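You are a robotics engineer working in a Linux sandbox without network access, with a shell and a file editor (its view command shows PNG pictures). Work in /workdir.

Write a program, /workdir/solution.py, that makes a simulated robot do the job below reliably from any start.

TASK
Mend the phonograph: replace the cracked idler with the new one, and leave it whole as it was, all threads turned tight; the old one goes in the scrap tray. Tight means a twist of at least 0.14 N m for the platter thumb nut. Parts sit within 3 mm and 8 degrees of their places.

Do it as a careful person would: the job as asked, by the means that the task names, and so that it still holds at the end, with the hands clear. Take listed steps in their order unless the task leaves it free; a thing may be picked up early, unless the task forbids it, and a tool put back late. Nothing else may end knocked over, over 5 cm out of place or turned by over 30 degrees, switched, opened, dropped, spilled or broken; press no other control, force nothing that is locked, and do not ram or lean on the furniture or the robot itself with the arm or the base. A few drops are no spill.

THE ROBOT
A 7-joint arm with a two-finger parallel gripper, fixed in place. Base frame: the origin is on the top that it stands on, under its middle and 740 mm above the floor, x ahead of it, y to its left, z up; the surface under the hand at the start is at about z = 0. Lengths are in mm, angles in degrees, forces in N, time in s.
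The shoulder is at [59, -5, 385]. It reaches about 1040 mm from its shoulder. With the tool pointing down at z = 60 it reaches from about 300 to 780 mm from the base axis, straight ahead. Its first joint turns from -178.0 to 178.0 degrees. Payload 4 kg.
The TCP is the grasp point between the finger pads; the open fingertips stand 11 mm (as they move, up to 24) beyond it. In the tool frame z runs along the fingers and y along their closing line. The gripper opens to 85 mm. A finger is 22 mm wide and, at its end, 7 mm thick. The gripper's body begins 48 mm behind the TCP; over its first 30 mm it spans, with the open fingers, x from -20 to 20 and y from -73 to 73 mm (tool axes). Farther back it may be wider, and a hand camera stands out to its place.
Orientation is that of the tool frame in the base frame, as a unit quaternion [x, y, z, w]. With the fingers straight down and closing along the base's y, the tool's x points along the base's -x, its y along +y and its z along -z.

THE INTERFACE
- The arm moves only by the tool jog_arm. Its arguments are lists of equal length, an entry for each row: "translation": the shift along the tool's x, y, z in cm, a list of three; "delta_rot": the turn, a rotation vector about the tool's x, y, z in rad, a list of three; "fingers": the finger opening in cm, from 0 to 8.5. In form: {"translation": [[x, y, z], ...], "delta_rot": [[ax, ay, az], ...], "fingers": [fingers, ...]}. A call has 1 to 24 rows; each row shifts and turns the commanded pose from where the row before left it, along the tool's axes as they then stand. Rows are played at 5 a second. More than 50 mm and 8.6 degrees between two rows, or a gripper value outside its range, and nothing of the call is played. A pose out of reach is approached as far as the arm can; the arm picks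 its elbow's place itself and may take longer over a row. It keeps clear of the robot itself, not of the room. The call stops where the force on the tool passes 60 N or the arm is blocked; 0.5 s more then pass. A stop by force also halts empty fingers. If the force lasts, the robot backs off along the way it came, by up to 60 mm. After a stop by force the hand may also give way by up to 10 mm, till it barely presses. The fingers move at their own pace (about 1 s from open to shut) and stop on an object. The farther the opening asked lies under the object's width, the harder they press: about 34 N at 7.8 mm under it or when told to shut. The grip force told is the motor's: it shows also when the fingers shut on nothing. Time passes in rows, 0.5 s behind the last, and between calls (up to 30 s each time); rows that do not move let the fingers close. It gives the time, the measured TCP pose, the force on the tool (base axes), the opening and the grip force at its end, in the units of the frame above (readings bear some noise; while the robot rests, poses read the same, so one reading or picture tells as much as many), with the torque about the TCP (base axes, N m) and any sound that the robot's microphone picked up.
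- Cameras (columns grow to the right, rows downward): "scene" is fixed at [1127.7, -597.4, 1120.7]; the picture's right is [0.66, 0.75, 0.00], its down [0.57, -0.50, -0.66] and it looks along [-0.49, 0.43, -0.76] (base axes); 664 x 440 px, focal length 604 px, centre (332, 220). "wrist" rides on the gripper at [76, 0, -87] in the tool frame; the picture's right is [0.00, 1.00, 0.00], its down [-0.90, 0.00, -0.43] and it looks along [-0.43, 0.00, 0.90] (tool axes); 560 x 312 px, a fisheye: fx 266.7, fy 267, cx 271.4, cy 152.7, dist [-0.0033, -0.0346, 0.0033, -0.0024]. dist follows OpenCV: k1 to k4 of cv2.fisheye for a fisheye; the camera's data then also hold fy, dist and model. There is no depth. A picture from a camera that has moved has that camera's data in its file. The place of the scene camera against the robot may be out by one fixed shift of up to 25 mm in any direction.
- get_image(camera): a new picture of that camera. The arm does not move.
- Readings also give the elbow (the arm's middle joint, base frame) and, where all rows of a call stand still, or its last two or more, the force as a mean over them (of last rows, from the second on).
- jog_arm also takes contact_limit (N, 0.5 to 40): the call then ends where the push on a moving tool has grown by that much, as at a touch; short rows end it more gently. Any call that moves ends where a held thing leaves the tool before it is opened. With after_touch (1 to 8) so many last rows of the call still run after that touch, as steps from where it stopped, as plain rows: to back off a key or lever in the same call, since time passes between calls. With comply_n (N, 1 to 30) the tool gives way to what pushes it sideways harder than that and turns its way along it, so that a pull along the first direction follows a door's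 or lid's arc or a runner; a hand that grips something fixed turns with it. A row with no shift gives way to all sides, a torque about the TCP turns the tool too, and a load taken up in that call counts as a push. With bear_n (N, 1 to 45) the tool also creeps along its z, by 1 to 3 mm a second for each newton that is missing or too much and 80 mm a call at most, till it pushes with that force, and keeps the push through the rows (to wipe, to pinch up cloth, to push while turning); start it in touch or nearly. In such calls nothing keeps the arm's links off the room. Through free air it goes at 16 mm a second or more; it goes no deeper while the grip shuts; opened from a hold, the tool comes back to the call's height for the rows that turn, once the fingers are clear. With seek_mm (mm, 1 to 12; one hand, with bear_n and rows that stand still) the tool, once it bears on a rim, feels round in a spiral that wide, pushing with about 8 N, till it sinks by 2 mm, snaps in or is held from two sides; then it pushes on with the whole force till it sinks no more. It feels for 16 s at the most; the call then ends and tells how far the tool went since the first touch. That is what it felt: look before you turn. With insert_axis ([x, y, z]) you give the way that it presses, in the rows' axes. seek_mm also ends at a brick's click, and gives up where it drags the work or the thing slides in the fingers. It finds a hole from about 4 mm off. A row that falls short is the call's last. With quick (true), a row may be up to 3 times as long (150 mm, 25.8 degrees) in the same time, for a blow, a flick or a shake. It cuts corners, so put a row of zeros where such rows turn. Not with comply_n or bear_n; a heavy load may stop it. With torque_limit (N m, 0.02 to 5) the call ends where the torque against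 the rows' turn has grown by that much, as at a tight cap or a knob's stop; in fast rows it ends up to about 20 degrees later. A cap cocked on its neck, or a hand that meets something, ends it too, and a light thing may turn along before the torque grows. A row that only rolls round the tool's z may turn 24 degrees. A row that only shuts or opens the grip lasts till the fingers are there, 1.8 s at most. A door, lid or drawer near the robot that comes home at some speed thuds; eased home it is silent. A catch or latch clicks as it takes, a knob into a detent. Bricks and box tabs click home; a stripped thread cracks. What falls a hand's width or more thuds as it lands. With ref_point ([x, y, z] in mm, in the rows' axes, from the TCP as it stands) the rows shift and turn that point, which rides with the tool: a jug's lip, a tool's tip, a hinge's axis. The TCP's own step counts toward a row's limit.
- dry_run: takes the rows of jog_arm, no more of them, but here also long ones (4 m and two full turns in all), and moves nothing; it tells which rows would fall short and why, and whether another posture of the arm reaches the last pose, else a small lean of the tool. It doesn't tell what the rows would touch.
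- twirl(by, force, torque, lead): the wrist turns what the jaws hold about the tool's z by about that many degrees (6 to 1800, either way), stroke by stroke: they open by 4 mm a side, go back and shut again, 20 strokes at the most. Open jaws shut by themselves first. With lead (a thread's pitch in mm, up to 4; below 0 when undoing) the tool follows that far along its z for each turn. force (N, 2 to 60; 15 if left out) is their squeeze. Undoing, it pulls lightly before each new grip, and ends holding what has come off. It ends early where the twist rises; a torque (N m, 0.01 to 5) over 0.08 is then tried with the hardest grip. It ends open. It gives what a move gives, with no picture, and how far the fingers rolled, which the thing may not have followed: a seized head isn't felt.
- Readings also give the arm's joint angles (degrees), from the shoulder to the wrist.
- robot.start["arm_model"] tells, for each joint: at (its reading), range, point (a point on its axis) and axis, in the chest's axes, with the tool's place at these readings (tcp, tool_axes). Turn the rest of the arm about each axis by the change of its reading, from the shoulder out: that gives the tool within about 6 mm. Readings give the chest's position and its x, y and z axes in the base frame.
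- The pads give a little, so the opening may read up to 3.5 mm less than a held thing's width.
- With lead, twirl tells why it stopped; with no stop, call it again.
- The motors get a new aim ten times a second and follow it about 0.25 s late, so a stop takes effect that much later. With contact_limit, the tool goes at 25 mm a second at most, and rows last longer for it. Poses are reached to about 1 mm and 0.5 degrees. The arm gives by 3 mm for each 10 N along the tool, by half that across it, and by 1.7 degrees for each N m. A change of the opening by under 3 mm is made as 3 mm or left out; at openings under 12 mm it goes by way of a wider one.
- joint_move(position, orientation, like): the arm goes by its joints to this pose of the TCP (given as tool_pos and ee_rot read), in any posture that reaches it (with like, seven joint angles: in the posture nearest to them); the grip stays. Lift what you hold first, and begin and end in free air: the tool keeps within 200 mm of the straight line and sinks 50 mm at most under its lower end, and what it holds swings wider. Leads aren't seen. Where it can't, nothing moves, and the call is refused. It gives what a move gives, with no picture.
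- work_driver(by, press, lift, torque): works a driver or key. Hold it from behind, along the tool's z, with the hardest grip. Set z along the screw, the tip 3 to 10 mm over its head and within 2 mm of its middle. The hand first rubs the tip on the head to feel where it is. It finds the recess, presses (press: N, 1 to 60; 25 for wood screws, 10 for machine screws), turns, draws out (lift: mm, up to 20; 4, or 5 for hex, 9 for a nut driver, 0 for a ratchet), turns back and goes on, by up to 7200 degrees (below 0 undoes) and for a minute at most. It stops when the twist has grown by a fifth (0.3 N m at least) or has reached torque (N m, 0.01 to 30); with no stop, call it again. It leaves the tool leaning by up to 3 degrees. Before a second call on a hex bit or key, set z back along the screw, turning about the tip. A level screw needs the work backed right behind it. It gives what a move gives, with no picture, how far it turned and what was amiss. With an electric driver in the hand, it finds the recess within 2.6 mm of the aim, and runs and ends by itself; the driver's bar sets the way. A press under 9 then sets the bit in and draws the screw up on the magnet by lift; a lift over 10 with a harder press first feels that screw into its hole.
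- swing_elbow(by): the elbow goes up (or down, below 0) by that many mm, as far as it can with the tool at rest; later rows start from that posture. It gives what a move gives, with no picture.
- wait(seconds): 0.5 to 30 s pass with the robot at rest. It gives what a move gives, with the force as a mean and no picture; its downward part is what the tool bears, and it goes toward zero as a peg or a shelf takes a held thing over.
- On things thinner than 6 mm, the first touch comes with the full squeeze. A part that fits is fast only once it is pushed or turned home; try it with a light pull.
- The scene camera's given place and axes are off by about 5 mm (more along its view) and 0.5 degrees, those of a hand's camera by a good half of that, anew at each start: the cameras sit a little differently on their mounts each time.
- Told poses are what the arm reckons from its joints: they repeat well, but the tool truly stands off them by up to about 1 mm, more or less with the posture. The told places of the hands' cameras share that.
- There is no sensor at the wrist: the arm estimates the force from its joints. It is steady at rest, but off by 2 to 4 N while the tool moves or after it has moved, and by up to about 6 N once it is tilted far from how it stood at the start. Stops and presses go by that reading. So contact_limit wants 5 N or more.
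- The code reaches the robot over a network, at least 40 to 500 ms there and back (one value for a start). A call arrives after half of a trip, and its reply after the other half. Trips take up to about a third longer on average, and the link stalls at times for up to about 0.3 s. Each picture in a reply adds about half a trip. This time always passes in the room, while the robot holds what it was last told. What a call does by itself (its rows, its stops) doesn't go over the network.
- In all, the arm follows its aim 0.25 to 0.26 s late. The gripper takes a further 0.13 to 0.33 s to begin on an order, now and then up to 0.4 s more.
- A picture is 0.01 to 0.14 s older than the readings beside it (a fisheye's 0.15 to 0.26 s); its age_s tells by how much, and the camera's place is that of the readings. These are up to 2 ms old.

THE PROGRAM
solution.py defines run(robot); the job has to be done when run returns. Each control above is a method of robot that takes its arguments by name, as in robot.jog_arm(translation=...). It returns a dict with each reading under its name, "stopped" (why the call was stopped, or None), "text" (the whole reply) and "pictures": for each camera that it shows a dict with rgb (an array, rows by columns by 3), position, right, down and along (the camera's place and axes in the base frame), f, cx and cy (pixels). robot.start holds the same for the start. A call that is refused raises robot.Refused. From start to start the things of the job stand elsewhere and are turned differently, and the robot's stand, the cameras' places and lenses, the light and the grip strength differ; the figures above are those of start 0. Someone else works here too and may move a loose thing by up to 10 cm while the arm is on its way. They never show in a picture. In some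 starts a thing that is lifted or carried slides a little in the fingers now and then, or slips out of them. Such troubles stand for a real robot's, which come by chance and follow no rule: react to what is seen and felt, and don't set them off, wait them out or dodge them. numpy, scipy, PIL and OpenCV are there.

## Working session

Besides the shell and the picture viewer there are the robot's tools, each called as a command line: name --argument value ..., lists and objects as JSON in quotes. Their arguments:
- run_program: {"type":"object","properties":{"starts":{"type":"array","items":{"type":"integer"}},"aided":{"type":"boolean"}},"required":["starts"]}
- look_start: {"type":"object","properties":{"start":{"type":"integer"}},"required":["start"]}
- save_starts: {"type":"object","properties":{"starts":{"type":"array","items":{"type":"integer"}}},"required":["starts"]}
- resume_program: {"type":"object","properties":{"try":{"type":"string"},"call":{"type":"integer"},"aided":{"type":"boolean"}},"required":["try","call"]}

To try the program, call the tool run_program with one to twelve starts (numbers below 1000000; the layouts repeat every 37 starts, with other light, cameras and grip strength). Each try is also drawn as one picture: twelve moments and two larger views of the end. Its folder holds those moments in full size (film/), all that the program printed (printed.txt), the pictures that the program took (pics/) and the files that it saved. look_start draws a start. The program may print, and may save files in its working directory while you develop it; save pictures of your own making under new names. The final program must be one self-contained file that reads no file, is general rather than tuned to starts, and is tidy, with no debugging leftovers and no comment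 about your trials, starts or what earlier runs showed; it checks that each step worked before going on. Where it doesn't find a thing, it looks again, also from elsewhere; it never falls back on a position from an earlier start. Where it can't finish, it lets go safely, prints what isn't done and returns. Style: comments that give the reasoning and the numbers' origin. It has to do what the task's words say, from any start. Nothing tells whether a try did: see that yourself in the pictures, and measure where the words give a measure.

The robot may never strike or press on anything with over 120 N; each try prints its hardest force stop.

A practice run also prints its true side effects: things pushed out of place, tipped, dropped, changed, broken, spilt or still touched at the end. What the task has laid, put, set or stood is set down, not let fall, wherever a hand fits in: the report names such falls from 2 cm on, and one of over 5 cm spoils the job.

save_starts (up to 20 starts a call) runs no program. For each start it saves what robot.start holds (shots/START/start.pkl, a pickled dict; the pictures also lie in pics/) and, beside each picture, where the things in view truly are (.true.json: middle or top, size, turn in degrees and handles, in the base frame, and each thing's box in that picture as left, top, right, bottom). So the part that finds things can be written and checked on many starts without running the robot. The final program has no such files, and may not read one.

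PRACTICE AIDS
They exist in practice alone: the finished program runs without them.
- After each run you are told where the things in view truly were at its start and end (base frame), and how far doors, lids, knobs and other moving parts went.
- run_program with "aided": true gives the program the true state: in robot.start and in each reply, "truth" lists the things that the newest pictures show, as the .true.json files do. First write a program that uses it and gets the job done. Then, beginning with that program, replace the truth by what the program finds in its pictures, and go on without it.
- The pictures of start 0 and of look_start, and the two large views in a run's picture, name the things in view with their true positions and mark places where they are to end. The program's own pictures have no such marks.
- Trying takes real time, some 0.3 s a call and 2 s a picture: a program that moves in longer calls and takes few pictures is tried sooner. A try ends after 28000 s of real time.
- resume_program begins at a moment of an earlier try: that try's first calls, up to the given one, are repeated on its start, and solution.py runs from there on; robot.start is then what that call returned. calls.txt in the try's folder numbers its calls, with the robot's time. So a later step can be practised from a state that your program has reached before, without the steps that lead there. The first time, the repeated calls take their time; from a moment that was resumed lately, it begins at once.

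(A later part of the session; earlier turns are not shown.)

View /workdir/runs/062_start112/film.png

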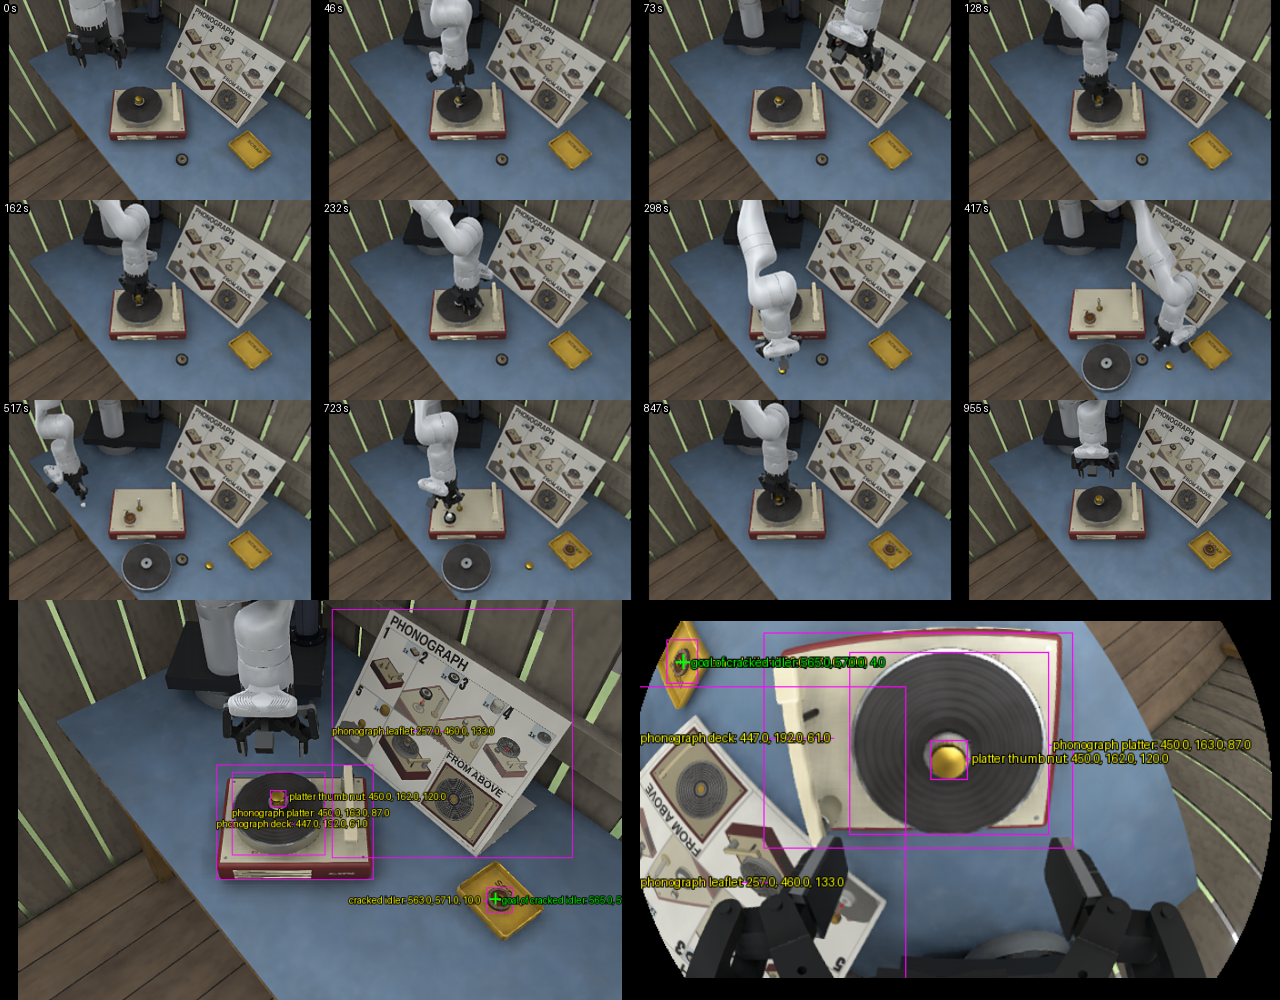

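```bash
cd /workdir && ls runs/062_start112; cut -c1-170 runs/062_start112/calls.txt | sed -n '95,260p' | cut -c1-110 | head -60; sed -n 1130,1520p solution.py
```

```text
calls.txt
film
film.png
pics
printed.txt
solution.py
95 227.4 s jog_arm
96 228.6 s jog_arm
97 230.8 s jog_arm
98 232.4 s jog_arm
99 233.6 s jog_arm
100 234.6 s jog_arm
101 237.1 s jog_arm
102 238.7 s jog_arm
103 240.7 s jog_arm
104 240.9 s get_image
105 244.3 s jog_arm
106 244.6 s get_image
107 248.0 s jog_arm
108 248.3 s get_image
109 249.7 s swing_elbow
110 252.9 s jog_arm
111 253.3 s get_image
112 256.4 s jog_arm
113 256.7 s get_image
114 260.1 s jog_arm
115 264.9 s jog_arm
116 269.5 s jog_arm
117 271.3 s jog_arm
118 272.7 s jog_arm
119 273.7 s jog_arm
120 279.4 s jog_arm
121 283.0 s jog_arm
122 284.6 s jog_arm
123 285.8 s jog_arm
124 289.4 s jog_arm
125 293.4 s jog_arm
126 293.7 s get_image
127 297.9 s jog_arm
128 298.2 s get_image
129 302.4 s jog_arm
130 302.7 s get_image
131 306.9 s jog_arm
132 310.9 s jog_arm
133 312.9 s jog_arm
134 314.7 s jog_arm
135 315.9 s jog_arm
136 317.5 s jog_arm
137 318.9 s jog_arm
138 319.2 s get_image
139 322.6 s jog_arm
140 324.6 s jog_arm
141 324.9 s get_image
142 326.4 s jog_arm
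143 331.6 s jog_arm
144 334.8 s jog_arm
145 336.4 s jog_arm
146 337.6 s jog_arm
147 339.1 s jog_arm
148 339.4 s get_image
149 341.1 s jog_arm
150 345.3 s jog_arm
151 345.6 s get_image
152 348.9 s jog_arm
153 351.0 s jog_arm
154 351.3 s get_image
        # The part moves by up to 30 mm as it topples.
        cost = (room.distance(near) + 4 * np.maximum(430 - reach, 0)
                + 20 * np.maximum(part.radius + 50 - free, 0))
        cost = cost[usable] - 30 * gaps + 1000 * (gaps < 0)
        for way, cell in zip(*np.unravel_index(np.argsort(cost, axis=None), cost.shape)):
            if all(arm.reaches(at(feet[cell], z), headings[way, cell], pitch)
                   for z in (20, 100) for pitch in SWINGS[part]):
                return feet[cell], headings[way, cell], gaps[way, cell]
        raise Trouble(f"there is no room for the {part.name}")

    def route(self, start, goal, under=None):
        """A way with one bend: off tall things, within the arm's ring of reach, and rather
        round what is `under` than over it; most of all round the tonearm, the only thing
        over 120 mm, since the fingers do not get at what lies beneath it."""
        room, shoulder = self.room, self.arm.shoulder[:2]
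        bends = grid((start + goal) / 2, 240, 20, 0).reshape(-1, 1, 3)[..., :2]
        shares = np.linspace(0, 1, 60)[:, None]
        ways = np.hstack([start + shares * (bends - start), bends + shares * (goal - bends)])
        reach = np.linalg.norm(ways - shoulder, axis=-1)
        ends = reach[0, [0, -1]]
        tight = (np.maximum(SWEEP - room.sample(room.leeway, ways), 0) / 20) ** 2
        beyond = np.maximum(min(300, *ends) - reach, 0) + np.maximum(reach - max(680, *ends), 0)
        steps = np.linalg.norm(np.diff(ways, axis=1), axis=-1)
        over = 0 if under is None else room.sample(
            1.5 * (under > 0) + under / 40 + 3 * (under > 120), ways)
        cost = (steps * (1 + tight + beyond + over)[:, 1:]).sum(1)
        return ways[np.argmin(cost + 0.01 * np.ptp(steps, axis=1))]

    # ---- moving

    def spread(self, opening):
        if self.arm.fingers != opening:
            self.arm.set_fingers(opening)

    def travel(self, goal, heading, pitch=0.0):
        """Go to a pose over the table, no higher than what lies on the way demands."""
        arm, room, hold = self.arm, self.room, self.hold
        path = [goal]
        if np.linalg.norm((goal - arm.aim)[:2]) > 25:
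            heights = room.heights(hold and hold.part)
            # A load passes 14 mm over things and bare fingers 25, with 20 mm to spare
            # sideways.  The links and the camera are wider, but ride higher.
            radius, drop = (hold.part.radius, hold.offset[2] + 14) if hold else (45, 50)
            under = room.highest(heights, radius + 20)
            way = self.route(arm.aim[:2], goal[:2], under if hold else None)
            lean = max(np.radians(abs(pitch)), np.linalg.norm(split_frame(arm.aim_frame)[1]))
            links, camera = (room.sample(room.highest(heights, r), way) for r in (90, SWEEP))
            need = np.max([room.sample(under, way) + drop + 10 * lean,
                           links + 5 + 50 * lean, camera - 20 + 110 * lean], axis=0)
            if max(arm.aim[2], goal[2]) > room.TALL:
                need[room.sample(room.leeway, way) < 85] = room.TALL + 10
            # Rise once and sink once.
            need = np.minimum(np.maximum.accumulate(need), np.maximum.accumulate(need[::-1])[::-1])
            floor = min(arm.aim[2], goal[2]) if hold else np.linspace(arm.aim[2], goal[2], len(way))
            path = [*np.c_[way, np.maximum(need, floor)], goal]
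        arm.move(path, heading, pitch, step=15 if hold else 30, rest=2)

    def rise(self, by, **options):
        self.arm.move(self.arm.aim + by * UP, **options)

    def untwist(self):
        """Changing the posture swings the hand wide, so that is done high up."""
        arm = self.arm
        if arm.twisted():
            arm.follow(at(arm.aim, 380))
            arm.unfold(self.station(arm.aim))

    # ---- holding

    def held_foot(self):
        return self.arm.pos + self.arm.frame @ self.hold.offset

    def holds(self, part):
        return abs(self.arm.width - part.width) < 2.5

    def empty(self):
        """Whichever way a part has turned in the fingers, it is 11 mm thick at least."""
        return not 6 < self.arm.width < self.hold.part.width + 6

    def check_hold(self):
        if self.empty():
            raise Trouble(f"the {self.hold.part.name} slipped out of the fingers")

    def seen_in_hand(self, view, sunk=0.0):
        """The held part's foot in the tool frame, sought that much lower than it was taken."""
        tcp, frame, _ = view.hand
        expected = tcp + frame @ self.hold.offset - sunk * UP
        foot, share = fit_rims(view, self.hold.part.rims, expected)
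        return (foot + sunk * UP - tcp) @ frame, share

    def check_slide(self):
        """A part that stays put reads the same within 1 mm.  One that has sunk in the
        fingers does so when it is sought that much lower, and is still true to its pin.
        After any other slide it has to be taken afresh."""
        view, hold = self.look(), self.hold
        fits = [(np.linalg.norm(seen - hold.seen), sunk) for sunk in range(12)
                for seen, share in [self.seen_in_hand(view, sunk)] if share > 0.55]
        shift, sunk = min(fits, default=(np.inf, 0))
        if shift > 1.3:
            raise Trouble(f"the {hold.part.name} slid in the fingers")
        hold.offset -= sunk * self.arm.frame[2]

    def reach_down(self, part, heading, pitch):
        """From the hover, put the open fingers round the part just measured."""
        tcp = Hold.plan(part, pitch).tcp(self.places[part], heading)
        if not self.arm.follow(tcp, step=5, contact_limit=8):
            self.lose(part)
            raise Trouble(f"the fingers met something on their way to the {part.name}")

    def close_on(self, part, heading, pitch):
        arm = self.arm
        self.reach_down(part, heading, pitch)
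        arm.set_fingers(0)
        if not self.holds(part):
            self.lose(part)
            raise Trouble(f"the fingers missed the {part.name}")
        # Closing centres the part between the pads, or the hand on the part.
        arm.resync()
        self.hold = Hold(part, pitch, arm.frame.T @ (self.places[part] - arm.pos) * [1, 0, 1])
        self.hold.seen = self.seen_in_hand(self.look())[0]

    def lift(self, by, step):
        """Raise the held part; returns False, with the hand down again, if it is fast.  The
        hand then stays behind, or reads 15 N or more of the deck's weight; under the
        platter, the heaviest part, it reads 8 at most."""
        arm = self.arm
        z, rest = arm.aim[2], min(arm.force[2], 0)
        played = arm.follow(arm.aim + by * UP, step=step)
        came = played and arm.pos[2] - z > by / 2 and rest - arm.force[2] < 12
        if not came and not self.empty():
            arm.follow(at(arm.pos, z), step=3, contact_limit=8)
        self.check_hold()
        return came

    def lift_clear(self):
        """Straight up till the held part is 12 mm over whatever stands beneath it.  One
        that does not come is let go: carried off, it would drag the deck along."""
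        room, part, foot = self.room, self.hold.part, self.held_foot()
        beneath = room.sample(room.highest(room.heights(part), part.radius + 5), foot)
        if not self.lift(max(beneath + 12 - foot[2], 10), step=5):
            self.let_go(foot[2])
            if np.linalg.norm((foot - self.seat(part))[:2]) > 10:
                self.lose(part)
            raise Trouble(f"the {part.name} does not come free")

    def carry(self, foot, heading):
        self.travel(self.hold.tcp(foot, heading), heading, self.hold.pitch)
        self.check_hold()

    def lower(self, z, limit=6):
        """Let the held part down till it touches or its foot is at z; returns its height.
        The force reading is off by up to 4 N on the move, so 6 N is the lightest touch."""
        arm = self.arm
        arm.follow(arm.aim + [0, 0, z - self.held_foot()[2]], step=2.5, contact_limit=limit)
        self.check_hold()
        return self.held_foot()[2]

    def let_go(self, z, spare=16):
        """Leave the held part where it is, resting at height z.  The fingers open only
        `spare` wider than it, so as to meet nothing beside it."""
        part = self.hold.part
        self.places[part] = at(self.held_foot(), z)
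        self.hold = None
        self.spread(part.width + spare)
        self.rise(HOVER)

    def park(self, *pitches):
        """Set the held part on the table, where it can be taken at these pitches too."""
        part, pitch = self.hold.part, self.hold.pitch
        near, shunned, before = self.held_foot(), [], 0
        for _ in range(3):
            _, foot = self.parking(part, near, (pitch, *pitches), shunned)
            self.carry(foot + [0, 0, 25], self.stance(part, foot, pitch)[0])
            touch = self.lower(-5)
            # The part may have sunk in the fingers.  The lowest loose thing is 11 mm high:
            # a touch from there up means one is in the way, unless it comes twice alike.
            if touch < 10.5 or abs(touch - before) < 3:
                return self.let_go(0)
            before = touch
            shunned.append(foot)
            self.rise(25)
        raise Trouble(f"no free place takes the {part.name}")

    def pick(self, part, pitch=None):
        """Pick a part off the table; with `pitch`, so that it is upright at that pitch."""
        try:
            stance = self.locate(part, pitch)
        except OutOfReach:
            if pitch is None:
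                raise
            # Too far out for that pitch: take it as the arm can, and set it nearer.
            self.pick(part)
            self.park(pitch)
            stance = self.locate(part, pitch)
        self.close_on(part, *stance)
        self.rise(25, step=10)
        self.check_hold()

    # ---- fallen parts

    def ease_to(self, tcp):
        """Go to a place that is known to some 3 mm only; at a touch, draw back a little."""
        arm = self.arm
        way = tcp - arm.aim
        if not arm.follow(tcp, step=3, contact_limit=6):
            arm.move(arm.aim - 2.5 * way / np.linalg.norm(way))

    def salvage(self, part, foot, axis):
        """Take a part from where it has fallen and set it on the table.  Beside a wall the
        fingers do well to lean; the platter's place, though, was chosen for one pitch."""
        arm = self.arm
        self.lose(part)
        loss = self.losses.setdefault(part, Loss(foot))
        planned = self.stances[PLATTER][1] if part is PLATTER and len(loss.stances) < 2 else None
        try:
            heading, pitch = self.stance(part, foot, planned, axis=axis, lean_cost=12,
                                         shunned=loss.stances)
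        except OutOfReach:
            heading, pitch = self.stance(part, foot, axis=axis, shunned=loss.stances)
        loss.stances.append((heading, pitch))
        hold, lean = Hold.plan(part, pitch), pitch + tilt(axis, heading)
        frame = tool_frame(heading, lean)
        tcp = foot - frame @ hold.offset
        self.spread(part.width + 16)
        self.travel(tcp - HOVER * frame[:, 2], heading, lean)
        self.ease_to(tcp)
        arm.set_fingers(0)
        arm.resync()
        self.hold = hold
        if self.empty():
            self.hold = None
            if np.linalg.norm(tcp - arm.pos) < 5:
                loss.vacant.append(foot)
            raise Trouble(f"the fingers missed the fallen {part.name}")
        self.lift_clear()
        arm.move(arm.aim, heading, pitch)
        self.stow()

    def stow(self):
        """Set down a part that is held anyhow; one that is to be fitted, right way up."""
        arm, part = self.arm, self.hold.part
        if part not in SWINGS:
            return self.park()
        foot, heading, gap = self.turning_place(part, self.held_foot())
        # A part that lay on its side is now held by its ends or across them.  Either way
        # it is put down with its axis along the heading.
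        across = heading - 90 * np.sign(wrap(heading - arm.outward(foot)))
        self.carry(foot + 25 * UP, across if arm.width < part.width - 3 else heading)
        self.lower(-5)
        self.let_go(0)
        self.lose(part)
        for _ in range(6):
            self.untwist()
            self.travel(at(foot, 130), arm.outward(foot))
            views = self.look_round(arm.aim, (-110, 0, 110))
            score, seen, _ = self.find(views, part, foot, 60)
            self.losses[part].place = foot = seen if score >= 1 else foot
            # Closing across the heading, the fingers measure its height if it lies.
            width = self.gauge(part, foot, across)
            lying = width < part.width - 3
            if not lying and not upside_down(views, part, foot):
                break
            if width < 6 or gap < -5:
                raise Trouble(f"the {part.name} cannot be tipped over where it is")
            self.tip_over(part, foot, heading, lying)
        else:
            raise Trouble(f"the {part.name} does not come to stand upright")
        self.places[part] = foot
        if self.seated(PLATTER) and np.linalg.norm(foot - self.kept_free) < PLATTER.radius + 45:
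            self.pick(part)
            self.park()

    def gauge(self, part, foot, heading):
        """Close the fingers on a part for a moment; returns its width between them."""
        arm, tcp = self.arm, Hold.plan(part, 0).tcp(foot, heading)
        self.spread(part.width + 16)
        self.travel(tcp + 45 * UP, heading)
        self.ease_to(tcp)
        arm.set_fingers(0)
        width = arm.width
        self.spread(part.width + 12)
        self.rise(HOVER)
        return width

    def tip_over(self, part, foot, heading, lying):
        """Turn a part by a quarter: the fingers' lower corners take it and swing it past
        its point of balance, and it falls the rest."""
        arm, (take, leave) = self.arm, SWINGS[part]
        before, after = tool_frame(heading, take), tool_frame(heading, leave)
        tip = tip_reach(part.width)
        middle = foot + (part.radius if lying else part.height / 2) * UP
        # At both ends of the swing the lower corners are 1.5 mm over the table.
        start = foot + 1.5 * UP - before @ [-HALF_FINGER, 0, tip]
        end = at(foot - after @ before.T @ (middle - start), 1.5 - after[2] @ [HALF_FINGER, 0, tip])
        arm.move(start + 60 * UP, heading, take)
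        arm.move(start + 5 * UP)
        self.ease_to(start)
        arm.set_fingers(0)
        self.hold = Hold(part, take, before.T @ (foot - start))
        self.check_hold()
        self.rise(part.radius)
        arm.move(end + part.radius * UP, heading, leave)
        self.ease_to(end)
        self.hold = None
        self.spread(part.width + 12)
        self.rise(HOVER)


# -------------------------------------------------------------------- the job

STROKE = 280.0  # degrees of the nut for each grip; the last joint has 350
THREAD = 6.0    # the nut runs six turns of 1 mm from where its thread catches
TIGHT = 0.14    # N m, from the task


class Job(Handler):
    """The steps of the repair."""

    def survey(self):
        self.room, self.mount = None, np.zeros(6)
        self.map_table(self.find_deck())
        self.stances[NUT] = self.arm.outward(self.spindle), 0
        self.plan_platter()

    def find_deck(self):
        """Find the phonograph and calibrate the hand camera on it.  The scene camera only
        gives the first hint: it may be 25 mm out.  Returns the pictures from high up."""
        arm = self.arm
        hint = self.best([self.scene], DECK)
        point = self.station(arm.pos if hint is None else hint)
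        arm.move(at(arm.pos, max(arm.pos[2], point[2])))
        arm.unfold(point)
        for _ in range(4):
            views = self.look_round(point)
            deck = self.best(views, DECK, at(point, 0), 200)
            if deck is not None:
                break
            # It is not under the hand: go over where it shows, or else look from higher up.
            hint = self.best(views, DECK)
            point = point + 50 * UP if hint is None else self.station(hint)
        else:
            raise Trouble("the phonograph is not to be seen")
        self.stations = [point]
        mat = mat_colour(views, deck)
        self.gains, self.mat_light = self.gains * (mat.mean() - 5) / (mat - 5), lightness(mat)
        self.mount, deck, _ = calibrate(views, deck)
        close = (self.look_round(at(deck, 230), (-120, 0, 120))
                 + self.look_round(at(deck, 170), (-90, 0, 90)))
        self.mount, self.spindle, share = calibrate(views + close, deck)
        if share < 0.7:
            raise Trouble("the platter's outline does not fit")
        for view in views:
            view.gains = self.gains
        for thing in (DECK, PLATTER, NUT):
            self.places[thing] = self.seat(thing)
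        return views

    def map_table(self, views):
        """The table runs on beyond what these views show: look again from its other end,
        and while the tray or the new idler is missing, from where the hand has not been."""
        arm, room = self.arm, Room(views, self.places, self.scene)
        reach = room.distance(arm.shoulder)
        low, high = (650, 900) if room.sample(reach, self.spindle) < 500 else (200, 450)
        other_end = (room.fixed == 0) & (reach > low) & (reach < high)
        point = self.station(room.points[other_end].mean(0))
        arm.move(at(arm.aim, 310))
        for retries in (2, 1, 0):
            self.stations.append(point)
            views = views + self.look_round(point)
            # The tray is sought without a map, on which it would stand as an obstacle.
            self.room = None
            for thing in (TRAY, NEW_IDLER):
                foot = self.best(views, thing)
                if foot is not None:
                    self.places[thing] = foot
                self.room = room = Room(views, self.places, self.scene)
            if not retries or TRAY in self.places and NEW_IDLER in self.places:
                break
            apart = np.min([room.distance(station) for station in self.stations], axis=0)
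            # Well ahead of the shoulder only, since the robot's mast stands behind it.
            ahead = room.points[..., 0] > 200
            usable = ahead & (room.leeway > 85) & (reach > 340) & (reach < 600)
            point = self.station(room.points[usable][apart[usable].argmax()])
            self.travel(point, arm.outward(point))

    def plan_platter(self):
        """The platter is hardest to find room for.  Held at a pitch it goes farther out;
        a degree of that counts as 30 mm of detour."""
        seat, plans = self.seat(PLATTER), []
        for pitch in (0, 4, 8, 12, 16):
            try:
```

```bash
cd /workdir && sed -n 1520,1919p solution.py; cat runs/062_start112/printed.txt
```

```text
            try:
                cost, place = self.parking(PLATTER, seat, [pitch])
                plans.append((cost + 30 * pitch, place, self.stance(PLATTER, seat, pitch)))
            except Trouble:
                continue
        if not plans:
            raise Trouble("there is no room for the platter")
        _, self.kept_free, self.stances[PLATTER] = min(plans, key=by_score)

    # ---- parts on their pins

    def sight_pin(self, part, thing):
        """Hover over a part's seat and measure a thing on its pin.  Returns how far that
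        is from where it was thought to be, or None if it cannot be made out."""
        near = self.seat(thing)
        for _ in range(3):
            view = self.hover(part, at(near, SEAT[part]), *self.stances[part])
            foot, sure = self.measure(view, thing, near)
            if sure:
                return (foot - self.seat(thing))[:2]
            near = near if foot is None else foot
        return None

    def shift_pin(self, part, shift):
        """Measurements agree within 2 mm.  A shift of over 4 means that the deck has been
        pushed, with both its pins."""
        both = np.linalg.norm(shift) > 4 and self.stud is not None
        if both or part in ON_STUD:
            self.stud = self.stud + shift
        if both or part not in ON_STUD:
            self.spindle = self.spindle + shift

    def sight_seat(self, part):
        """Measure a part's pin anew by the wheel that is on it; returns the change in mm."""
        idler = OLD_IDLER if self.seated(OLD_IDLER) else NEW_IDLER
        shift = self.sight_pin(part, idler if part in ON_STUD else DECK)
        if shift is None:
            raise Trouble(f"the seat of the {part.name} cannot be made out")
        self.shift_pin(part, shift)
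        return np.linalg.norm(shift)

    def check_deck(self):
        """A part that falls on the deck, or is fetched from it, may push it.  The collar of
        the bare spindle tells of that; a shift under 2 mm is within its measuring error."""
        shift = self.sight_pin(PLATTER, COLLAR) if self.troubled else None
        if shift is not None and np.linalg.norm(shift) > 2:
            self.shift_pin(COLLAR, shift)

    def press(self, done):
        """Push down till `done` or 48 N; a push fit takes 45 at most.  The arm bends aside
        under such a load, by 0.15 mm for each newton; up to 3 mm of that are taken out step
        by step.  Far out it is soft, and may need 30 mm of lead."""
        arm = self.arm
        rest, aside = arm.force, np.zeros(2)
        for _ in range(30):
            load = arm.force - rest
            if done() or load[2] > 48:
                break
            shift = np.clip(aside + 0.15 * load[:2], -3, 3) - aside
            aside += shift
            arm.follow(arm.aim + at(shift, -1.5))
        return done()

    def tug_cap(self, heading, pitch):
        """A steady pull of 20 N tips the deck up; against a tug of one row its inertia
        holds it down.  If the cap stays on, the pins are measured again later."""
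        self.close_on(CAP, heading, pitch)
        for tug in (20, 30, 40):
            if self.lift(tug, step=tug + 1):
                return
            self.troubled = True
        self.let_go(SEAT[CAP])
        raise Trouble("the cap does not come off")

    def pull_off_cap(self):
        """Far out the shoulder has little strength to spare.  At 730 mm it lifts 10 N with
        the hand upright, 17 with the hand pitched so that the wrist comes in to 555 mm, and
        over 20 with the elbow let down sideways to its own height as well."""
        arm, seat = self.arm, self.seat(CAP)
        beyond = np.linalg.norm((seat - arm.shoulder)[:2]) - 555
        if beyond < 0:
            return self.tug_cap(*self.stances[CAP])
        # At over 35 degrees the wrist would stand straight.
        stance = self.stance(CAP, seat, min(np.degrees(np.arcsin(beyond / arm.hand_length)), 35))
        self.hover(CAP, seat, *stance)
        drop = arm.reply["elbow"][2] - arm.shoulder[2] - 50
        arm.swing_elbow(-drop)
        try:
            self.tug_cap(*stance)
        finally:
            arm.swing_elbow(drop)

    def feel_top(self, xy, z, heading, pitch):
        """Touch a top expected at z with the shut fingertips; returns its height."""
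        arm = self.arm
        self.spread(0)
        tips = tip_reach(0) * tool_frame(heading, pitch)[:, 2]
        arm.move(at(xy, z + 12) - tips, heading, pitch, rest=1)
        arm.follow(arm.aim - [0, 0, 17], step=2, contact_limit=6)
        return (arm.pos + tips)[2]

    def take_off(self, part):
        """Take a part off its pin."""
        self.sight_seat(part)
        self.places[part] = self.seat(part)
        if part is NUT:
            self.unscrew()
        elif part is CAP:
            self.pull_off_cap()
        else:
            self.close_on(part, *self.stances[part])
        self.lift_clear()

    def put_on(self, part, rest, play, roll=0):
        """Fetch a part and slide it over its pin till its foot is `rest` over the seat,
        or within `play` of that."""
        arm = self.arm
        if self.seated(part):
            self.clear_away(part)
        if part in (NEW_IDLER, PLATTER):
            self.check_deck()
        heading, pitch = self.stances[part]
        heading += roll
        self.pick(part, pitch)
        seat = self.seat(part)
        self.carry(seat + [0, 0, ON_TOP[part] + 14], heading)
        if not self.holds(part):
            raise Trouble(f"the {part.name} has turned in the fingers")
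        # The bare steel cap does not stand out against the idler; its snap tells later.
        if part is not CAP:
            self.check_slide()
        arm.move(self.hold.tcp(seat + [0, 0, ON_TOP[part] + 5], heading), rest=1)
        goal = seat[2] + rest
        for attempt in range(3):
            if attempt:
                # It rests on the pin's tip or on a shoulder: feel round for the way down.
                down = (-arm.frame[2]).tolist()
                arm.follow(arm.aim, rest=2, bear_n=8, seek_mm=5, insert_axis=down)
            if self.lower(goal - 3, 8) < goal + play:
                return
        raise Trouble(f"the {part.name} does not go on")

    # ---- the thumb nut

    def stroke(self, turn, height):
        """Take the nut afresh at that height over its seat and turn it by that many
        degrees, anticlockwise if positive."""
        arm = self.arm
        self.spread(NUT.width + 10)
        arm.roll_to(-turn / 2)
        heading = arm.outward(self.spindle) - turn / 2
        arm.move(Hold.plan(NUT, 0).tcp(self.seat(NUT) + [0, 0, height], heading), heading)
        arm.set_fingers(0)
        if not self.holds(NUT):
            self.lose(NUT)
            raise Trouble("the fingers missed the thumb nut")
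        arm.roll_to(turn / 2)

    def comes_away(self):
        """Try the nut with a light pull.  The arm's own give is under 3 mm at that."""
        arm = self.arm
        low, before = arm.aim, arm.pos[2]
        arm.follow(low + [0, 0, 12], step=1.5, contact_limit=7)
        if arm.pos[2] - before > 7:
            return True
        arm.move(low)
        return False

    def unscrew(self):
        """Eight strokes take the nut off; the rest allow for grips that slip."""
        self.reach_down(NUT, *self.stances[NUT])
        for count in range(1, 15):
            self.stroke(STROKE, min(count * STROKE / 360, THREAD))
            if self.comes_away():
                self.hold = Hold.plan(NUT, 0)
                return
        raise Trouble("the thumb nut does not come off")

    def twist_held(self):
        """The twist that the nut stands while the fingers slip round it.  The reading
        ripples by 0.15 N m every 23 degrees of roll, so it is averaged over two ripples
        and set against the same rolls with open fingers."""
        arm, means = self.arm, []
        for opening in (NUT.width + 10, 0):
            self.spread(NUT.width + 10)
            arm.roll_to(28)
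            self.spread(opening)
            readings = []
            for roll in np.linspace(23, -19.2, 12):
                arm.roll_to(roll)
                readings.append(arm.twist)
            means.append(np.mean(readings))
        return means[1] - means[0]

    # ---- the steps; each may be begun again after a trouble

    def clear_away(self, part):
        """Take a part off, park it, and see that it stands there."""
        if self.seated(part):
            self.take_off(part)
            self.park()
        self.locate(part)

    def find_stud(self):
        """The cracked idler sits on its stud somewhere under the platter's place."""
        point = at(self.spindle, 200)
        self.travel(point, self.arm.outward(point))
        views = self.look_round(point, (-45, 45))
        foot = self.best(views, OLD_IDLER, at(self.spindle, SEAT[OLD_IDLER]), PLATTER.radius)
        if foot is None:
            raise Trouble("the cracked idler is not to be seen")
        self.stud = fit_rims(views[-1], OLD_IDLER.rims, foot)[0][:2]
        self.places[OLD_IDLER], self.places[CAP] = self.seat(OLD_IDLER), self.seat(CAP)
        # The fingers close across the line to the spindle, clear of it and of the motor's shaft.
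        inward = bearing(self.spindle - self.stud) + 10
        stance = self.stance(OLD_IDLER, foot, headings=(inward, inward + 180))
        self.stances.update(dict.fromkeys(ON_STUD, stance))

    def scrap_old_idler(self):
        for thing in (TRAY, OLD_IDLER):
            if thing not in self.places:
                self.search(thing)
        if self.in_tray(self.places[OLD_IDLER]):
            return
        if self.seated(OLD_IDLER):
            self.take_off(OLD_IDLER)
        else:
            self.pick(OLD_IDLER)
        heading = self.approach_tray()
        self.carry(at(self.places[TRAY], TRAY.height + 10), heading)
        # The table lies 4 mm under the tray's floor, and its rim 18 mm over it.
        if not -2.5 < self.lower(-2) - TRAY_FLOOR < 12:
            raise Trouble("the cracked idler does not meet the tray's floor")
        self.let_go(0, spare=9)
        self.rise(50, rest=2)
        view = self.sight_tray()
        foot = self.best([view], OLD_IDLER, at(self.places[TRAY], TRAY_FLOOR), 60)
        if foot is None or not self.in_tray(foot):
            self.lose(OLD_IDLER)
            raise Trouble("the cracked idler is not in the tray")
        self.places[OLD_IDLER] = at(foot, 0)

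    def approach_tray(self):
        """Bring the held idler near the tray and sight that anew; returns the heading."""
        for _ in range(3):
            tray = self.places[TRAY]
            heading, pitch = self.stance(OLD_IDLER, at(tray, TRAY_FLOOR))
            # A lean of 16 degrees leaves the idler's middle 6 mm to settle.
            if abs(pitch - self.hold.pitch) > 16:
                self.park(pitch)
                self.pick(OLD_IDLER, pitch)
            self.hold.pitch = pitch
            # From a little way back the held idler does not hide the tray.
            self.carry(at(tray[:2] - 35 * unit(heading), 50), heading)
            self.sight_tray()
            if np.linalg.norm(self.places[TRAY] - tray) < 20:
                break
        return heading

    def sight_tray(self):
        view = self.look()
        foot = self.best([view], TRAY, self.places[TRAY], 130)
        if foot is None:
            self.lose(TRAY)
            raise Trouble("the scrap tray has gone from its place")
        self.places[TRAY] = foot
        return view

    def fit_new_idler(self):
        # Off centre it hangs 11 mm high, far more than it can have slid unseen.
        self.put_on(NEW_IDLER, rest=0, play=5)
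        self.let_go(SEAT[NEW_IDLER])
        # Seen at a slant, an idler that sits high seems shifted by half its height.
        if self.sight_seat(NEW_IDLER) > 4:
            raise Trouble("the new idler is not down on its stud")

    def fit_cap(self):
        arm = self.arm
        snaps = arm.snaps
        self.put_on(CAP, rest=1.5, play=3)
        self.let_go(SEAT[CAP])
        # The fingertips press it home: the pads alone hold only some 20 N along them.
        top = SEAT[CAP] + CAP.height
        self.feel_top(self.stud, top, *self.stances[CAP])
        over = arm.aim + [0, 0, 6]
        snapped = self.press(lambda: arm.snaps > snaps)
        arm.move(over)
        home = self.feel_top(self.stud, top, *self.stances[CAP])
        self.rise(HOVER)
        if not snapped or abs(home - top) > 3:
            self.lose(CAP)
            raise Trouble("the cap does not snap home")

    def fit_platter(self):
        # Off centre it jams 14 mm high or more.
        self.put_on(PLATTER, rest=0, play=7)
        self.let_go(SEAT[PLATTER])
        self.sight_seat(NUT)

    def start_nut(self):
        """Set the nut on the spindle and give it its first stroke in the same grip."""
        arm = self.arm
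        self.put_on(NUT, rest=THREAD + 0.5, play=2.5, roll=STROKE / 2 - 5)
        self.rise(-1)
        arm.roll_to(-STROKE / 2)
        if self.comes_away():
            raise Trouble("the thumb nut's thread does not catch")
        self.places[NUT], self.hold = self.seat(NUT), None
        self.spread(NUT.width + 10)

    def tighten_nut(self):
        """Run the nut down till the fingers slip on it, at about 0.25 N m.  Its top has to
        be down by then, or the twist was that of a crossed thread."""
        arm = self.arm
        if not self.seated(NUT):
            self.start_nut()
        height = THREAD - STROKE / 360
        for _ in range(12):
            height -= STROKE / 360
            self.stroke(-STROKE, max(height, 0))
            if height < 0 and self.twist_held() > TIGHT:
                break
        else:
            raise Trouble("the thumb nut does not get tight")
        self.spread(NUT.width + 10)
        self.rise(25)
        top = SEAT[NUT] + NUT.height
        felt = self.feel_top(self.spindle, top, split_frame(arm.frame)[0], 0)
        self.rise(HOVER)
        if felt > top + 2:
            raise Trouble("the thumb nut is tight before it is down")

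    # ---- troubles

    def free_hand(self):
        """After a trouble: set down what is still held, or note where it was lost."""
        arm, hold = self.arm, self.hold
        arm.resync()
        if hold and not self.empty():
            self.lift_clear()
            return self.stow()
        if hold:
            self.places[hold.part], self.hold = self.held_foot(), None
            self.lose(hold.part)
        self.spread(min(arm.width + 16, OPEN))
        arm.follow(arm.aim + np.clip(200 - arm.aim[2], 0, HOVER) * UP)

    def perform(self, step):
        """Try a step till it works.  A refused call or a fit that breaks down on an odd
        picture is met like any other trouble, so that no part is left in the hand."""
        for attempt in range(8):
            try:
                if attempt:
                    self.free_hand()
                step()
                return True
            except Exception as trouble:
                print("Trouble:", trouble)
                self.troubled = True
        return False

    def withdraw(self):
        """Leave the hand empty, open and well over everything.  A part that cannot be
        parked is let down where it is."""
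        for attempt in range(3):
            try:
                if self.hold and not self.empty():
                    if attempt:
                        self.let_go(self.lower(-5))
                    else:
                        self.free_hand()
                self.spread(min(self.arm.width + 16, OPEN))
                self.rise(np.clip(250 - self.arm.aim[2], 0, 120))
                return self.spread(OPEN)
            except Exception as trouble:
                print("Trouble:", trouble)


def run(robot):
    job = Job(robot)
    steps = [("look over the table", job.survey),
             ("take off the thumb nut", lambda: job.clear_away(NUT)),
             ("take off the platter", lambda: job.clear_away(PLATTER)),
             ("find the cracked idler", job.find_stud),
             ("take off the cap", lambda: job.clear_away(CAP)),
             ("scrap the cracked idler", job.scrap_old_idler),
             ("fit the new idler", job.fit_new_idler),
             ("fit the cap", job.fit_cap),
             ("fit the platter", job.fit_platter),
             ("start the thumb nut", job.start_nut),
             ("tighten the thumb nut", job.tighten_nut)]
    while steps:
        if not job.perform(steps[0][1]):
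            break
        steps.pop(0)
    job.withdraw()
    if steps:
        print("Not done:", ", ".join(name for name, _ in steps))
    else:
        print("The phonograph is mended.")
Trouble: a move fell short: stopped in row 6: the held thing left the tool; the commanded pose is now the measured one
The phonograph is mended.
```

run_program --starts '[116,117,119,120,122,123,125,128,129,130,131,132]'

```text
start 116: the program ran to its end; ended at 610 s after 302 calls; force stops 0; side effects: none; picture: runs/063_start116/film.png
truly, at the start (base frame, mm): phonograph deck middle [435.0, 56.0, 61.0], turned 33.0 degrees; new idler middle [592.0, 222.0, 6.0], turned -10.0 degrees; phonograph platter middle [410.0, 40.0, 87.0], turned 33.0 degrees; platter thumb nut middle [410.0, 40.0, 120.0], turned 33.0 degrees; scrap tray top [692.0, 370.0, 4.0], turned 10.0 degrees; phonograph leaflet middle [304.0, 379.0, 133.0], turned 25.0 degrees
truly, at the end (base frame, mm): phonograph deck middle [433.0, 57.0, 61.0], turned 32.0 degrees; phonograph platter middle [408.0, 40.0, 87.0], turned 35.0 degrees; platter thumb nut middle [408.0, 40.0, 120.0], turned 108.0 degrees; cracked idler middle [691.0, 370.0, 10.0], turned 115.0 degrees; scrap tray top [692.0, 370.0, 4.0], turned 10.0 degrees; phonograph leaflet middle [304.0, 379.0, 133.0], turned 25.0 degrees
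The phonograph is mended.

start 117: the program ran to its end; ended at 554 s after 301 calls; force stops 0; side effects: none; picture: runs/063_start117/film.png
truly, at the start (base frame, mm): phonograph deck middle [418.0, 84.0, 61.0], turned -11.0 degrees; new idler middle [658.0, 44.0, 6.0], turned -75.0 degrees; phonograph platter middle [388.0, 90.0, 87.0], turned -11.0 degrees; platter thumb nut middle [388.0, 90.0, 120.0], turned -11.0 degrees; scrap tray top [799.0, 75.0, 4.0], turned 32.0 degrees
truly, at the end (base frame, mm): phonograph deck middle [418.0, 84.0, 61.0], turned -11.0 degrees; phonograph platter middle [388.0, 90.0, 87.0], turned -10.0 degrees; platter thumb nut middle [388.0, 90.0, 120.0], turned 71.0 degrees; cracked idler middle [798.0, 76.0, 10.0], turned 136.0 degrees; scrap tray top [799.0, 75.0, 4.0], turned 32.0 degrees; phonograph leaflet middle [439.0, 408.0, 133.0], turned 5.0 degrees
The phonograph is mended.

start 119: the program ran to its end; ended at 864 s after 396 calls; force stops 0; side effects: none; picture: runs/063_start119/film.png
truly, at the start (base frame, mm): phonograph deck middle [385.0, 264.0, 61.0], turned 21.0 degrees; new idler middle [648.0, 369.0, 6.0], turned 179.0 degrees; phonograph platter middle [357.0, 253.0, 87.0], turned 21.0 degrees; platter thumb nut middle [357.0, 253.0, 120.0], turned 21.0 degrees; scrap tray top [624.0, 567.0, 4.0], turned 15.0 degrees; phonograph leaflet middle [236.0, 524.0, 133.0], turned 51.0 degrees
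truly, at the end (base frame, mm): phonograph deck middle [385.0, 264.0, 61.0], turned 21.0 degrees; phonograph platter middle [357.0, 253.0, 87.0], turned 21.0 degrees; platter thumb nut middle [357.0, 253.0, 120.0], turned 95.0 degrees; cracked idler middle [621.0, 566.0, 10.0], turned 145.0 degrees; scrap tray top [624.0, 567.0, 4.0], turned 15.0 degrees; phonograph leaflet middle [236.0, 524.0, 133.0], turned 51.0 degrees
Trouble: the fingers missed the cap
The phonograph is mended.

start 120: the program ran to its end; ended at 674 s after 333 calls; force stops 0; side effects: none; picture: runs/063_start120/film.png
truly, at the start (base frame, mm): phonograph deck middle [274.0, 308.0, 61.0], turned 33.0 degrees; new idler middle [544.0, 461.0, 6.0], turned 164.0 degrees; phonograph platter middle [249.0, 291.0, 87.0], turned 33.0 degrees; platter thumb nut middle [249.0, 291.0, 120.0], turned 33.0 degrees; scrap tray top [459.0, 525.0, 4.0], turned 47.0 degrees; scrap tray middle [459.0, 525.0, 11.0], turned 47.0 degrees
truly, at the end (base frame, mm): phonograph deck middle [274.0, 308.0, 61.0], turned 33.0 degrees; phonograph platter middle [249.0, 291.0, 87.0], turned 33.0 degrees; platter thumb nut middle [249.0, 291.0, 120.0], turned 113.0 degrees; cracked idler middle [459.0, 526.0, 10.0], turned 167.0 degrees; scrap tray top [459.0, 525.0, 4.0], turned 47.0 degrees; phonograph leaflet middle [14.0, 497.0, 133.0], turned 37.0 degrees; scrap tray middle [459.0, 525.0, 11.0], turned 47.0 degrees
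The phonograph is mended.

start 122: the program ran to its end; ended at 580 s after 310 calls; force stops 0; side effects: none; picture: runs/063_start122/film.png
truly, at the start (base frame, mm): phonograph deck middle [375.0, -9.0, 61.0], turned 4.0 degrees; new idler middle [869.0, -76.0, 6.0], turned -25.0 degrees; phonograph platter middle [345.0, -12.0, 87.0], turned 4.0 degrees; platter thumb nut middle [345.0, -12.0, 120.0], turned 4.0 degrees; scrap tray top [703.0, -67.0, 4.0], turned -93.0 degrees; phonograph leaflet middle [575.0, 303.0, 133.0], turned 1.0 degrees
truly, at the end (base frame, mm): phonograph deck middle [375.0, -9.0, 61.0], turned 4.0 degrees; phonograph platter middle [345.0, -12.0, 87.0], turned 5.0 degrees; platter thumb nut middle [345.0, -12.0, 120.0], turned 79.0 degrees; cracked idler middle [703.0, -66.0, 10.0], turned 80.0 degrees; scrap tray top [703.0, -67.0, 4.0], turned -93.0 degrees; phonograph leaflet middle [575.0, 303.0, 133.0], turned 1.0 degrees; scrap tray middle [703.0, -67.0, 11.0], turned -93.0 degrees
The phonograph is mended.

start 123: the program ran to its end; ended at 705 s after 372 calls; force stops 0; side effects: none; picture: runs/063_start123/film.png
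truly, at the start (base frame, mm): phonograph deck middle [491.0, 41.0, 61.0], turned 41.0 degrees; new idler middle [775.0, -35.0, 6.0], turned -7.0 degrees; phonograph platter middle [469.0, 22.0, 87.0], turned 41.0 degrees; platter thumb nut middle [469.0, 22.0, 120.0], turned 41.0 degrees; scrap tray top [756.0, 120.0, 4.0], turned -15.0 degrees
truly, at the end (base frame, mm): phonograph deck middle [491.0, 41.0, 61.0], turned 41.0 degrees; phonograph platter middle [468.0, 21.0, 87.0], turned 40.0 degrees; platter thumb nut middle [469.0, 22.0, 120.0], turned 65.0 degrees; cracked idler middle [753.0, 120.0, 10.0], turned 109.0 degrees; scrap tray top [756.0, 120.0, 4.0], turned -15.0 degrees; phonograph leaflet middle [520.0, 350.0, 133.0], turned -7.0 degrees; scrap tray middle [756.0, 120.0, 11.0], turned -15.0 degrees
Trouble: a move fell short: stopped in row 8: the held thing left the tool; the commanded pose is now the measured one
Trouble: the fingers missed the fallen thumb nut
The phonograph is mended.

start 125: the program ran to its end; ended at 687 s after 299 calls; force stops 0; side effects: none; picture: runs/063_start125/film.png
truly, at the start (base frame, mm): phonograph deck middle [314.0, 355.0, 61.0], turned 45.0 degrees; new idler middle [538.0, 393.0, 6.0], turned 73.0 degrees; phonograph platter middle [293.0, 334.0, 87.0], turned 45.0 degrees; platter thumb nut middle [293.0, 334.0, 120.0], turned 45.0 degrees; scrap tray top [528.0, 600.0, 4.0], turned 66.0 degrees; phonograph leaflet middle [91.0, 518.0, 133.0], turned 41.0 degrees
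truly, at the end (base frame, mm): phonograph deck middle [314.0, 355.0, 61.0], turned 45.0 degrees; phonograph platter middle [292.0, 334.0, 87.0], turned 46.0 degrees; platter thumb nut middle [293.0, 334.0, 120.0], turned 114.0 degrees; cracked idler middle [528.0, 600.0, 10.0], turned 153.0 degrees; scrap tray top [529.0, 601.0, 4.0], turned 66.0 degrees; phonograph leaflet middle [91.0, 518.0, 133.0], turned 41.0 degrees; scrap tray middle [529.0, 601.0, 11.0], turned 66.0 degrees
The phonograph is mended.

start 128: the program ran to its end; ended at 570 s after 323 calls; force stops 0; side effects: none; picture: runs/063_start128/film.png
truly, at the start (base frame, mm): phonograph deck middle [404.0, -69.0, 61.0], turned 38.0 degrees; new idler middle [674.0, -83.0, 6.0], turned 66.0 degrees; phonograph platter middle [380.0, -87.0, 87.0], turned 38.0 degrees; platter thumb nut middle [380.0, -87.0, 120.0], turned 38.0 degrees; scrap tray top [814.0, -108.0, 4.0], turned 10.0 degrees
truly, at the end (base frame, mm): phonograph deck middle [404.0, -68.0, 61.0], turned 38.0 degrees; phonograph platter middle [380.0, -87.0, 87.0], turned -36.0 degrees; platter thumb nut middle [380.0, -87.0, 120.0], turned 112.0 degrees; cracked idler middle [813.0, -109.0, 10.0], turned 107.0 degrees; scrap tray top [815.0, -108.0, 4.0], turned 10.0 degrees; phonograph leaflet middle [520.0, 232.0, 133.0], turned 0.0 degrees
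Trouble: the platter slipped out of the fingers
The phonograph is mended.

start 129: the program ran to its end; ended at 625 s after 299 calls; force stops 0; side effects: none; picture: runs/063_start129/film.png
truly, at the start (base frame, mm): phonograph deck middle [278.0, -282.0, 61.0], turned -80.0 degrees; new idler middle [386.0, -540.0, 6.0], turned 76.0 degrees; phonograph platter middle [272.0, -253.0, 87.0], turned -80.0 degrees; platter thumb nut middle [272.0, -253.0, 120.0], turned -80.0 degrees; scrap tray top [527.0, -574.0, 4.0], turned -152.0 degrees
truly, at the end (base frame, mm): phonograph deck middle [278.0, -282.0, 61.0], turned -80.0 degrees; phonograph platter middle [273.0, -253.0, 87.0], turned -82.0 degrees; platter thumb nut middle [273.0, -253.0, 120.0], turned -13.0 degrees; cracked idler middle [527.0, -574.0, 10.0], turned 80.0 degrees; scrap tray top [527.0, -575.0, 4.0], turned -152.0 degrees; phonograph leaflet middle [609.0, -215.0, 133.0], turned -44.0 degrees
The phonograph is mended.

start 130: the program ran to its end; ended at 866 s after 379 calls; force stops 0; side effects: none; picture: runs/063_start130/film.png
truly, at the start (base frame, mm): phonograph deck middle [385.0, 160.0, 61.0], turned -2.0 degrees; new idler middle [594.0, 343.0, 6.0], turned 85.0 degrees; phonograph platter middle [355.0, 161.0, 87.0], turned -2.0 degrees; platter thumb nut middle [355.0, 161.0, 120.0], turned -2.0 degrees; scrap tray top [677.0, 471.0, 4.0], turned 37.0 degrees; phonograph leaflet middle [289.0, 521.0, 133.0], turned 40.0 degrees
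truly, at the end (base frame, mm): phonograph deck middle [385.0, 160.0, 61.0], turned -2.0 degrees; phonograph platter middle [356.0, 161.0, 87.0], turned -1.0 degrees; platter thumb nut middle [355.0, 161.0, 120.0], turned 63.0 degrees; cracked idler middle [677.0, 472.0, 10.0], turned 168.0 degrees; scrap tray top [677.0, 472.0, 4.0], turned 37.0 degrees; phonograph leaflet middle [289.0, 521.0, 133.0], turned 40.0 degrees
Trouble: a move fell short: stopped in row 4: the held thing left the tool; the commanded pose is now the measured one
Trouble: the new idler slipped out of the fingers
Trouble: the fingers missed the fallen new idler
The phonograph is mended.

start 131: the program ran to its end; ended at 565 s after 304 calls; force stops 0; side effects: none; picture: runs/063_start131/film.png
truly, at the start (base frame, mm): phonograph deck middle [472.0, 64.0, 61.0], turned -13.0 degrees; new idler middle [685.0, 97.0, 6.0], turned -16.0 degrees; phonograph platter middle [443.0, 70.0, 87.0], turned -13.0 degrees; platter thumb nut middle [443.0, 70.0, 120.0], turned -13.0 degrees; scrap tray top [868.0, 48.0, 4.0], turned 50.0 degrees; phonograph leaflet middle [439.0, 371.0, 133.0], turned 7.0 degrees
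truly, at the end (base frame, mm): phonograph deck middle [472.0, 64.0, 61.0], turned -13.0 degrees; phonograph platter middle [443.0, 70.0, 87.0], turned -13.0 degrees; platter thumb nut middle [443.0, 70.0, 120.0], turned 59.0 degrees; cracked idler middle [869.0, 48.0, 10.0], turned 119.0 degrees; scrap tray top [869.0, 48.0, 4.0], turned 50.0 degrees; phonograph leaflet middle [439.0, 371.0, 133.0], turned 7.0 degrees
The phonograph is mended.

start 132: the program ran to its end; ended at 541 s after 299 calls; force stops 0; side effects: none; picture: runs/063_start132/film.png
truly, at the start (base frame, mm): phonograph deck middle [449.0, 98.0, 61.0], turned 10.0 degrees; new idler middle [652.0, -39.0, 6.0], turned -161.0 degrees; phonograph platter middle [419.0, 93.0, 87.0], turned 10.0 degrees; platter thumb nut middle [419.0, 93.0, 120.0], turned 10.0 degrees; scrap tray top [779.0, 84.0, 4.0], turned 21.0 degrees; phonograph leaflet middle [485.0, 371.0, 133.0], turned 0.0 degrees
truly, at the end (base frame, mm): phonograph deck middle [448.0, 98.0, 61.0], turned 10.0 degrees; phonograph platter middle [419.0, 93.0, 87.0], turned 11.0 degrees; platter thumb nut middle [419.0, 93.0, 120.0], turned 86.0 degrees; cracked idler middle [777.0, 86.0, 10.0], turned 62.0 degrees; scrap tray top [779.0, 85.0, 4.0], turned 21.0 degrees; phonograph leaflet middle [485.0, 371.0, 133.0], turned 0.0 degrees; scrap tray middle [779.0, 85.0, 11.0], turned 21.0 degrees
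The phonograph is mended.
```

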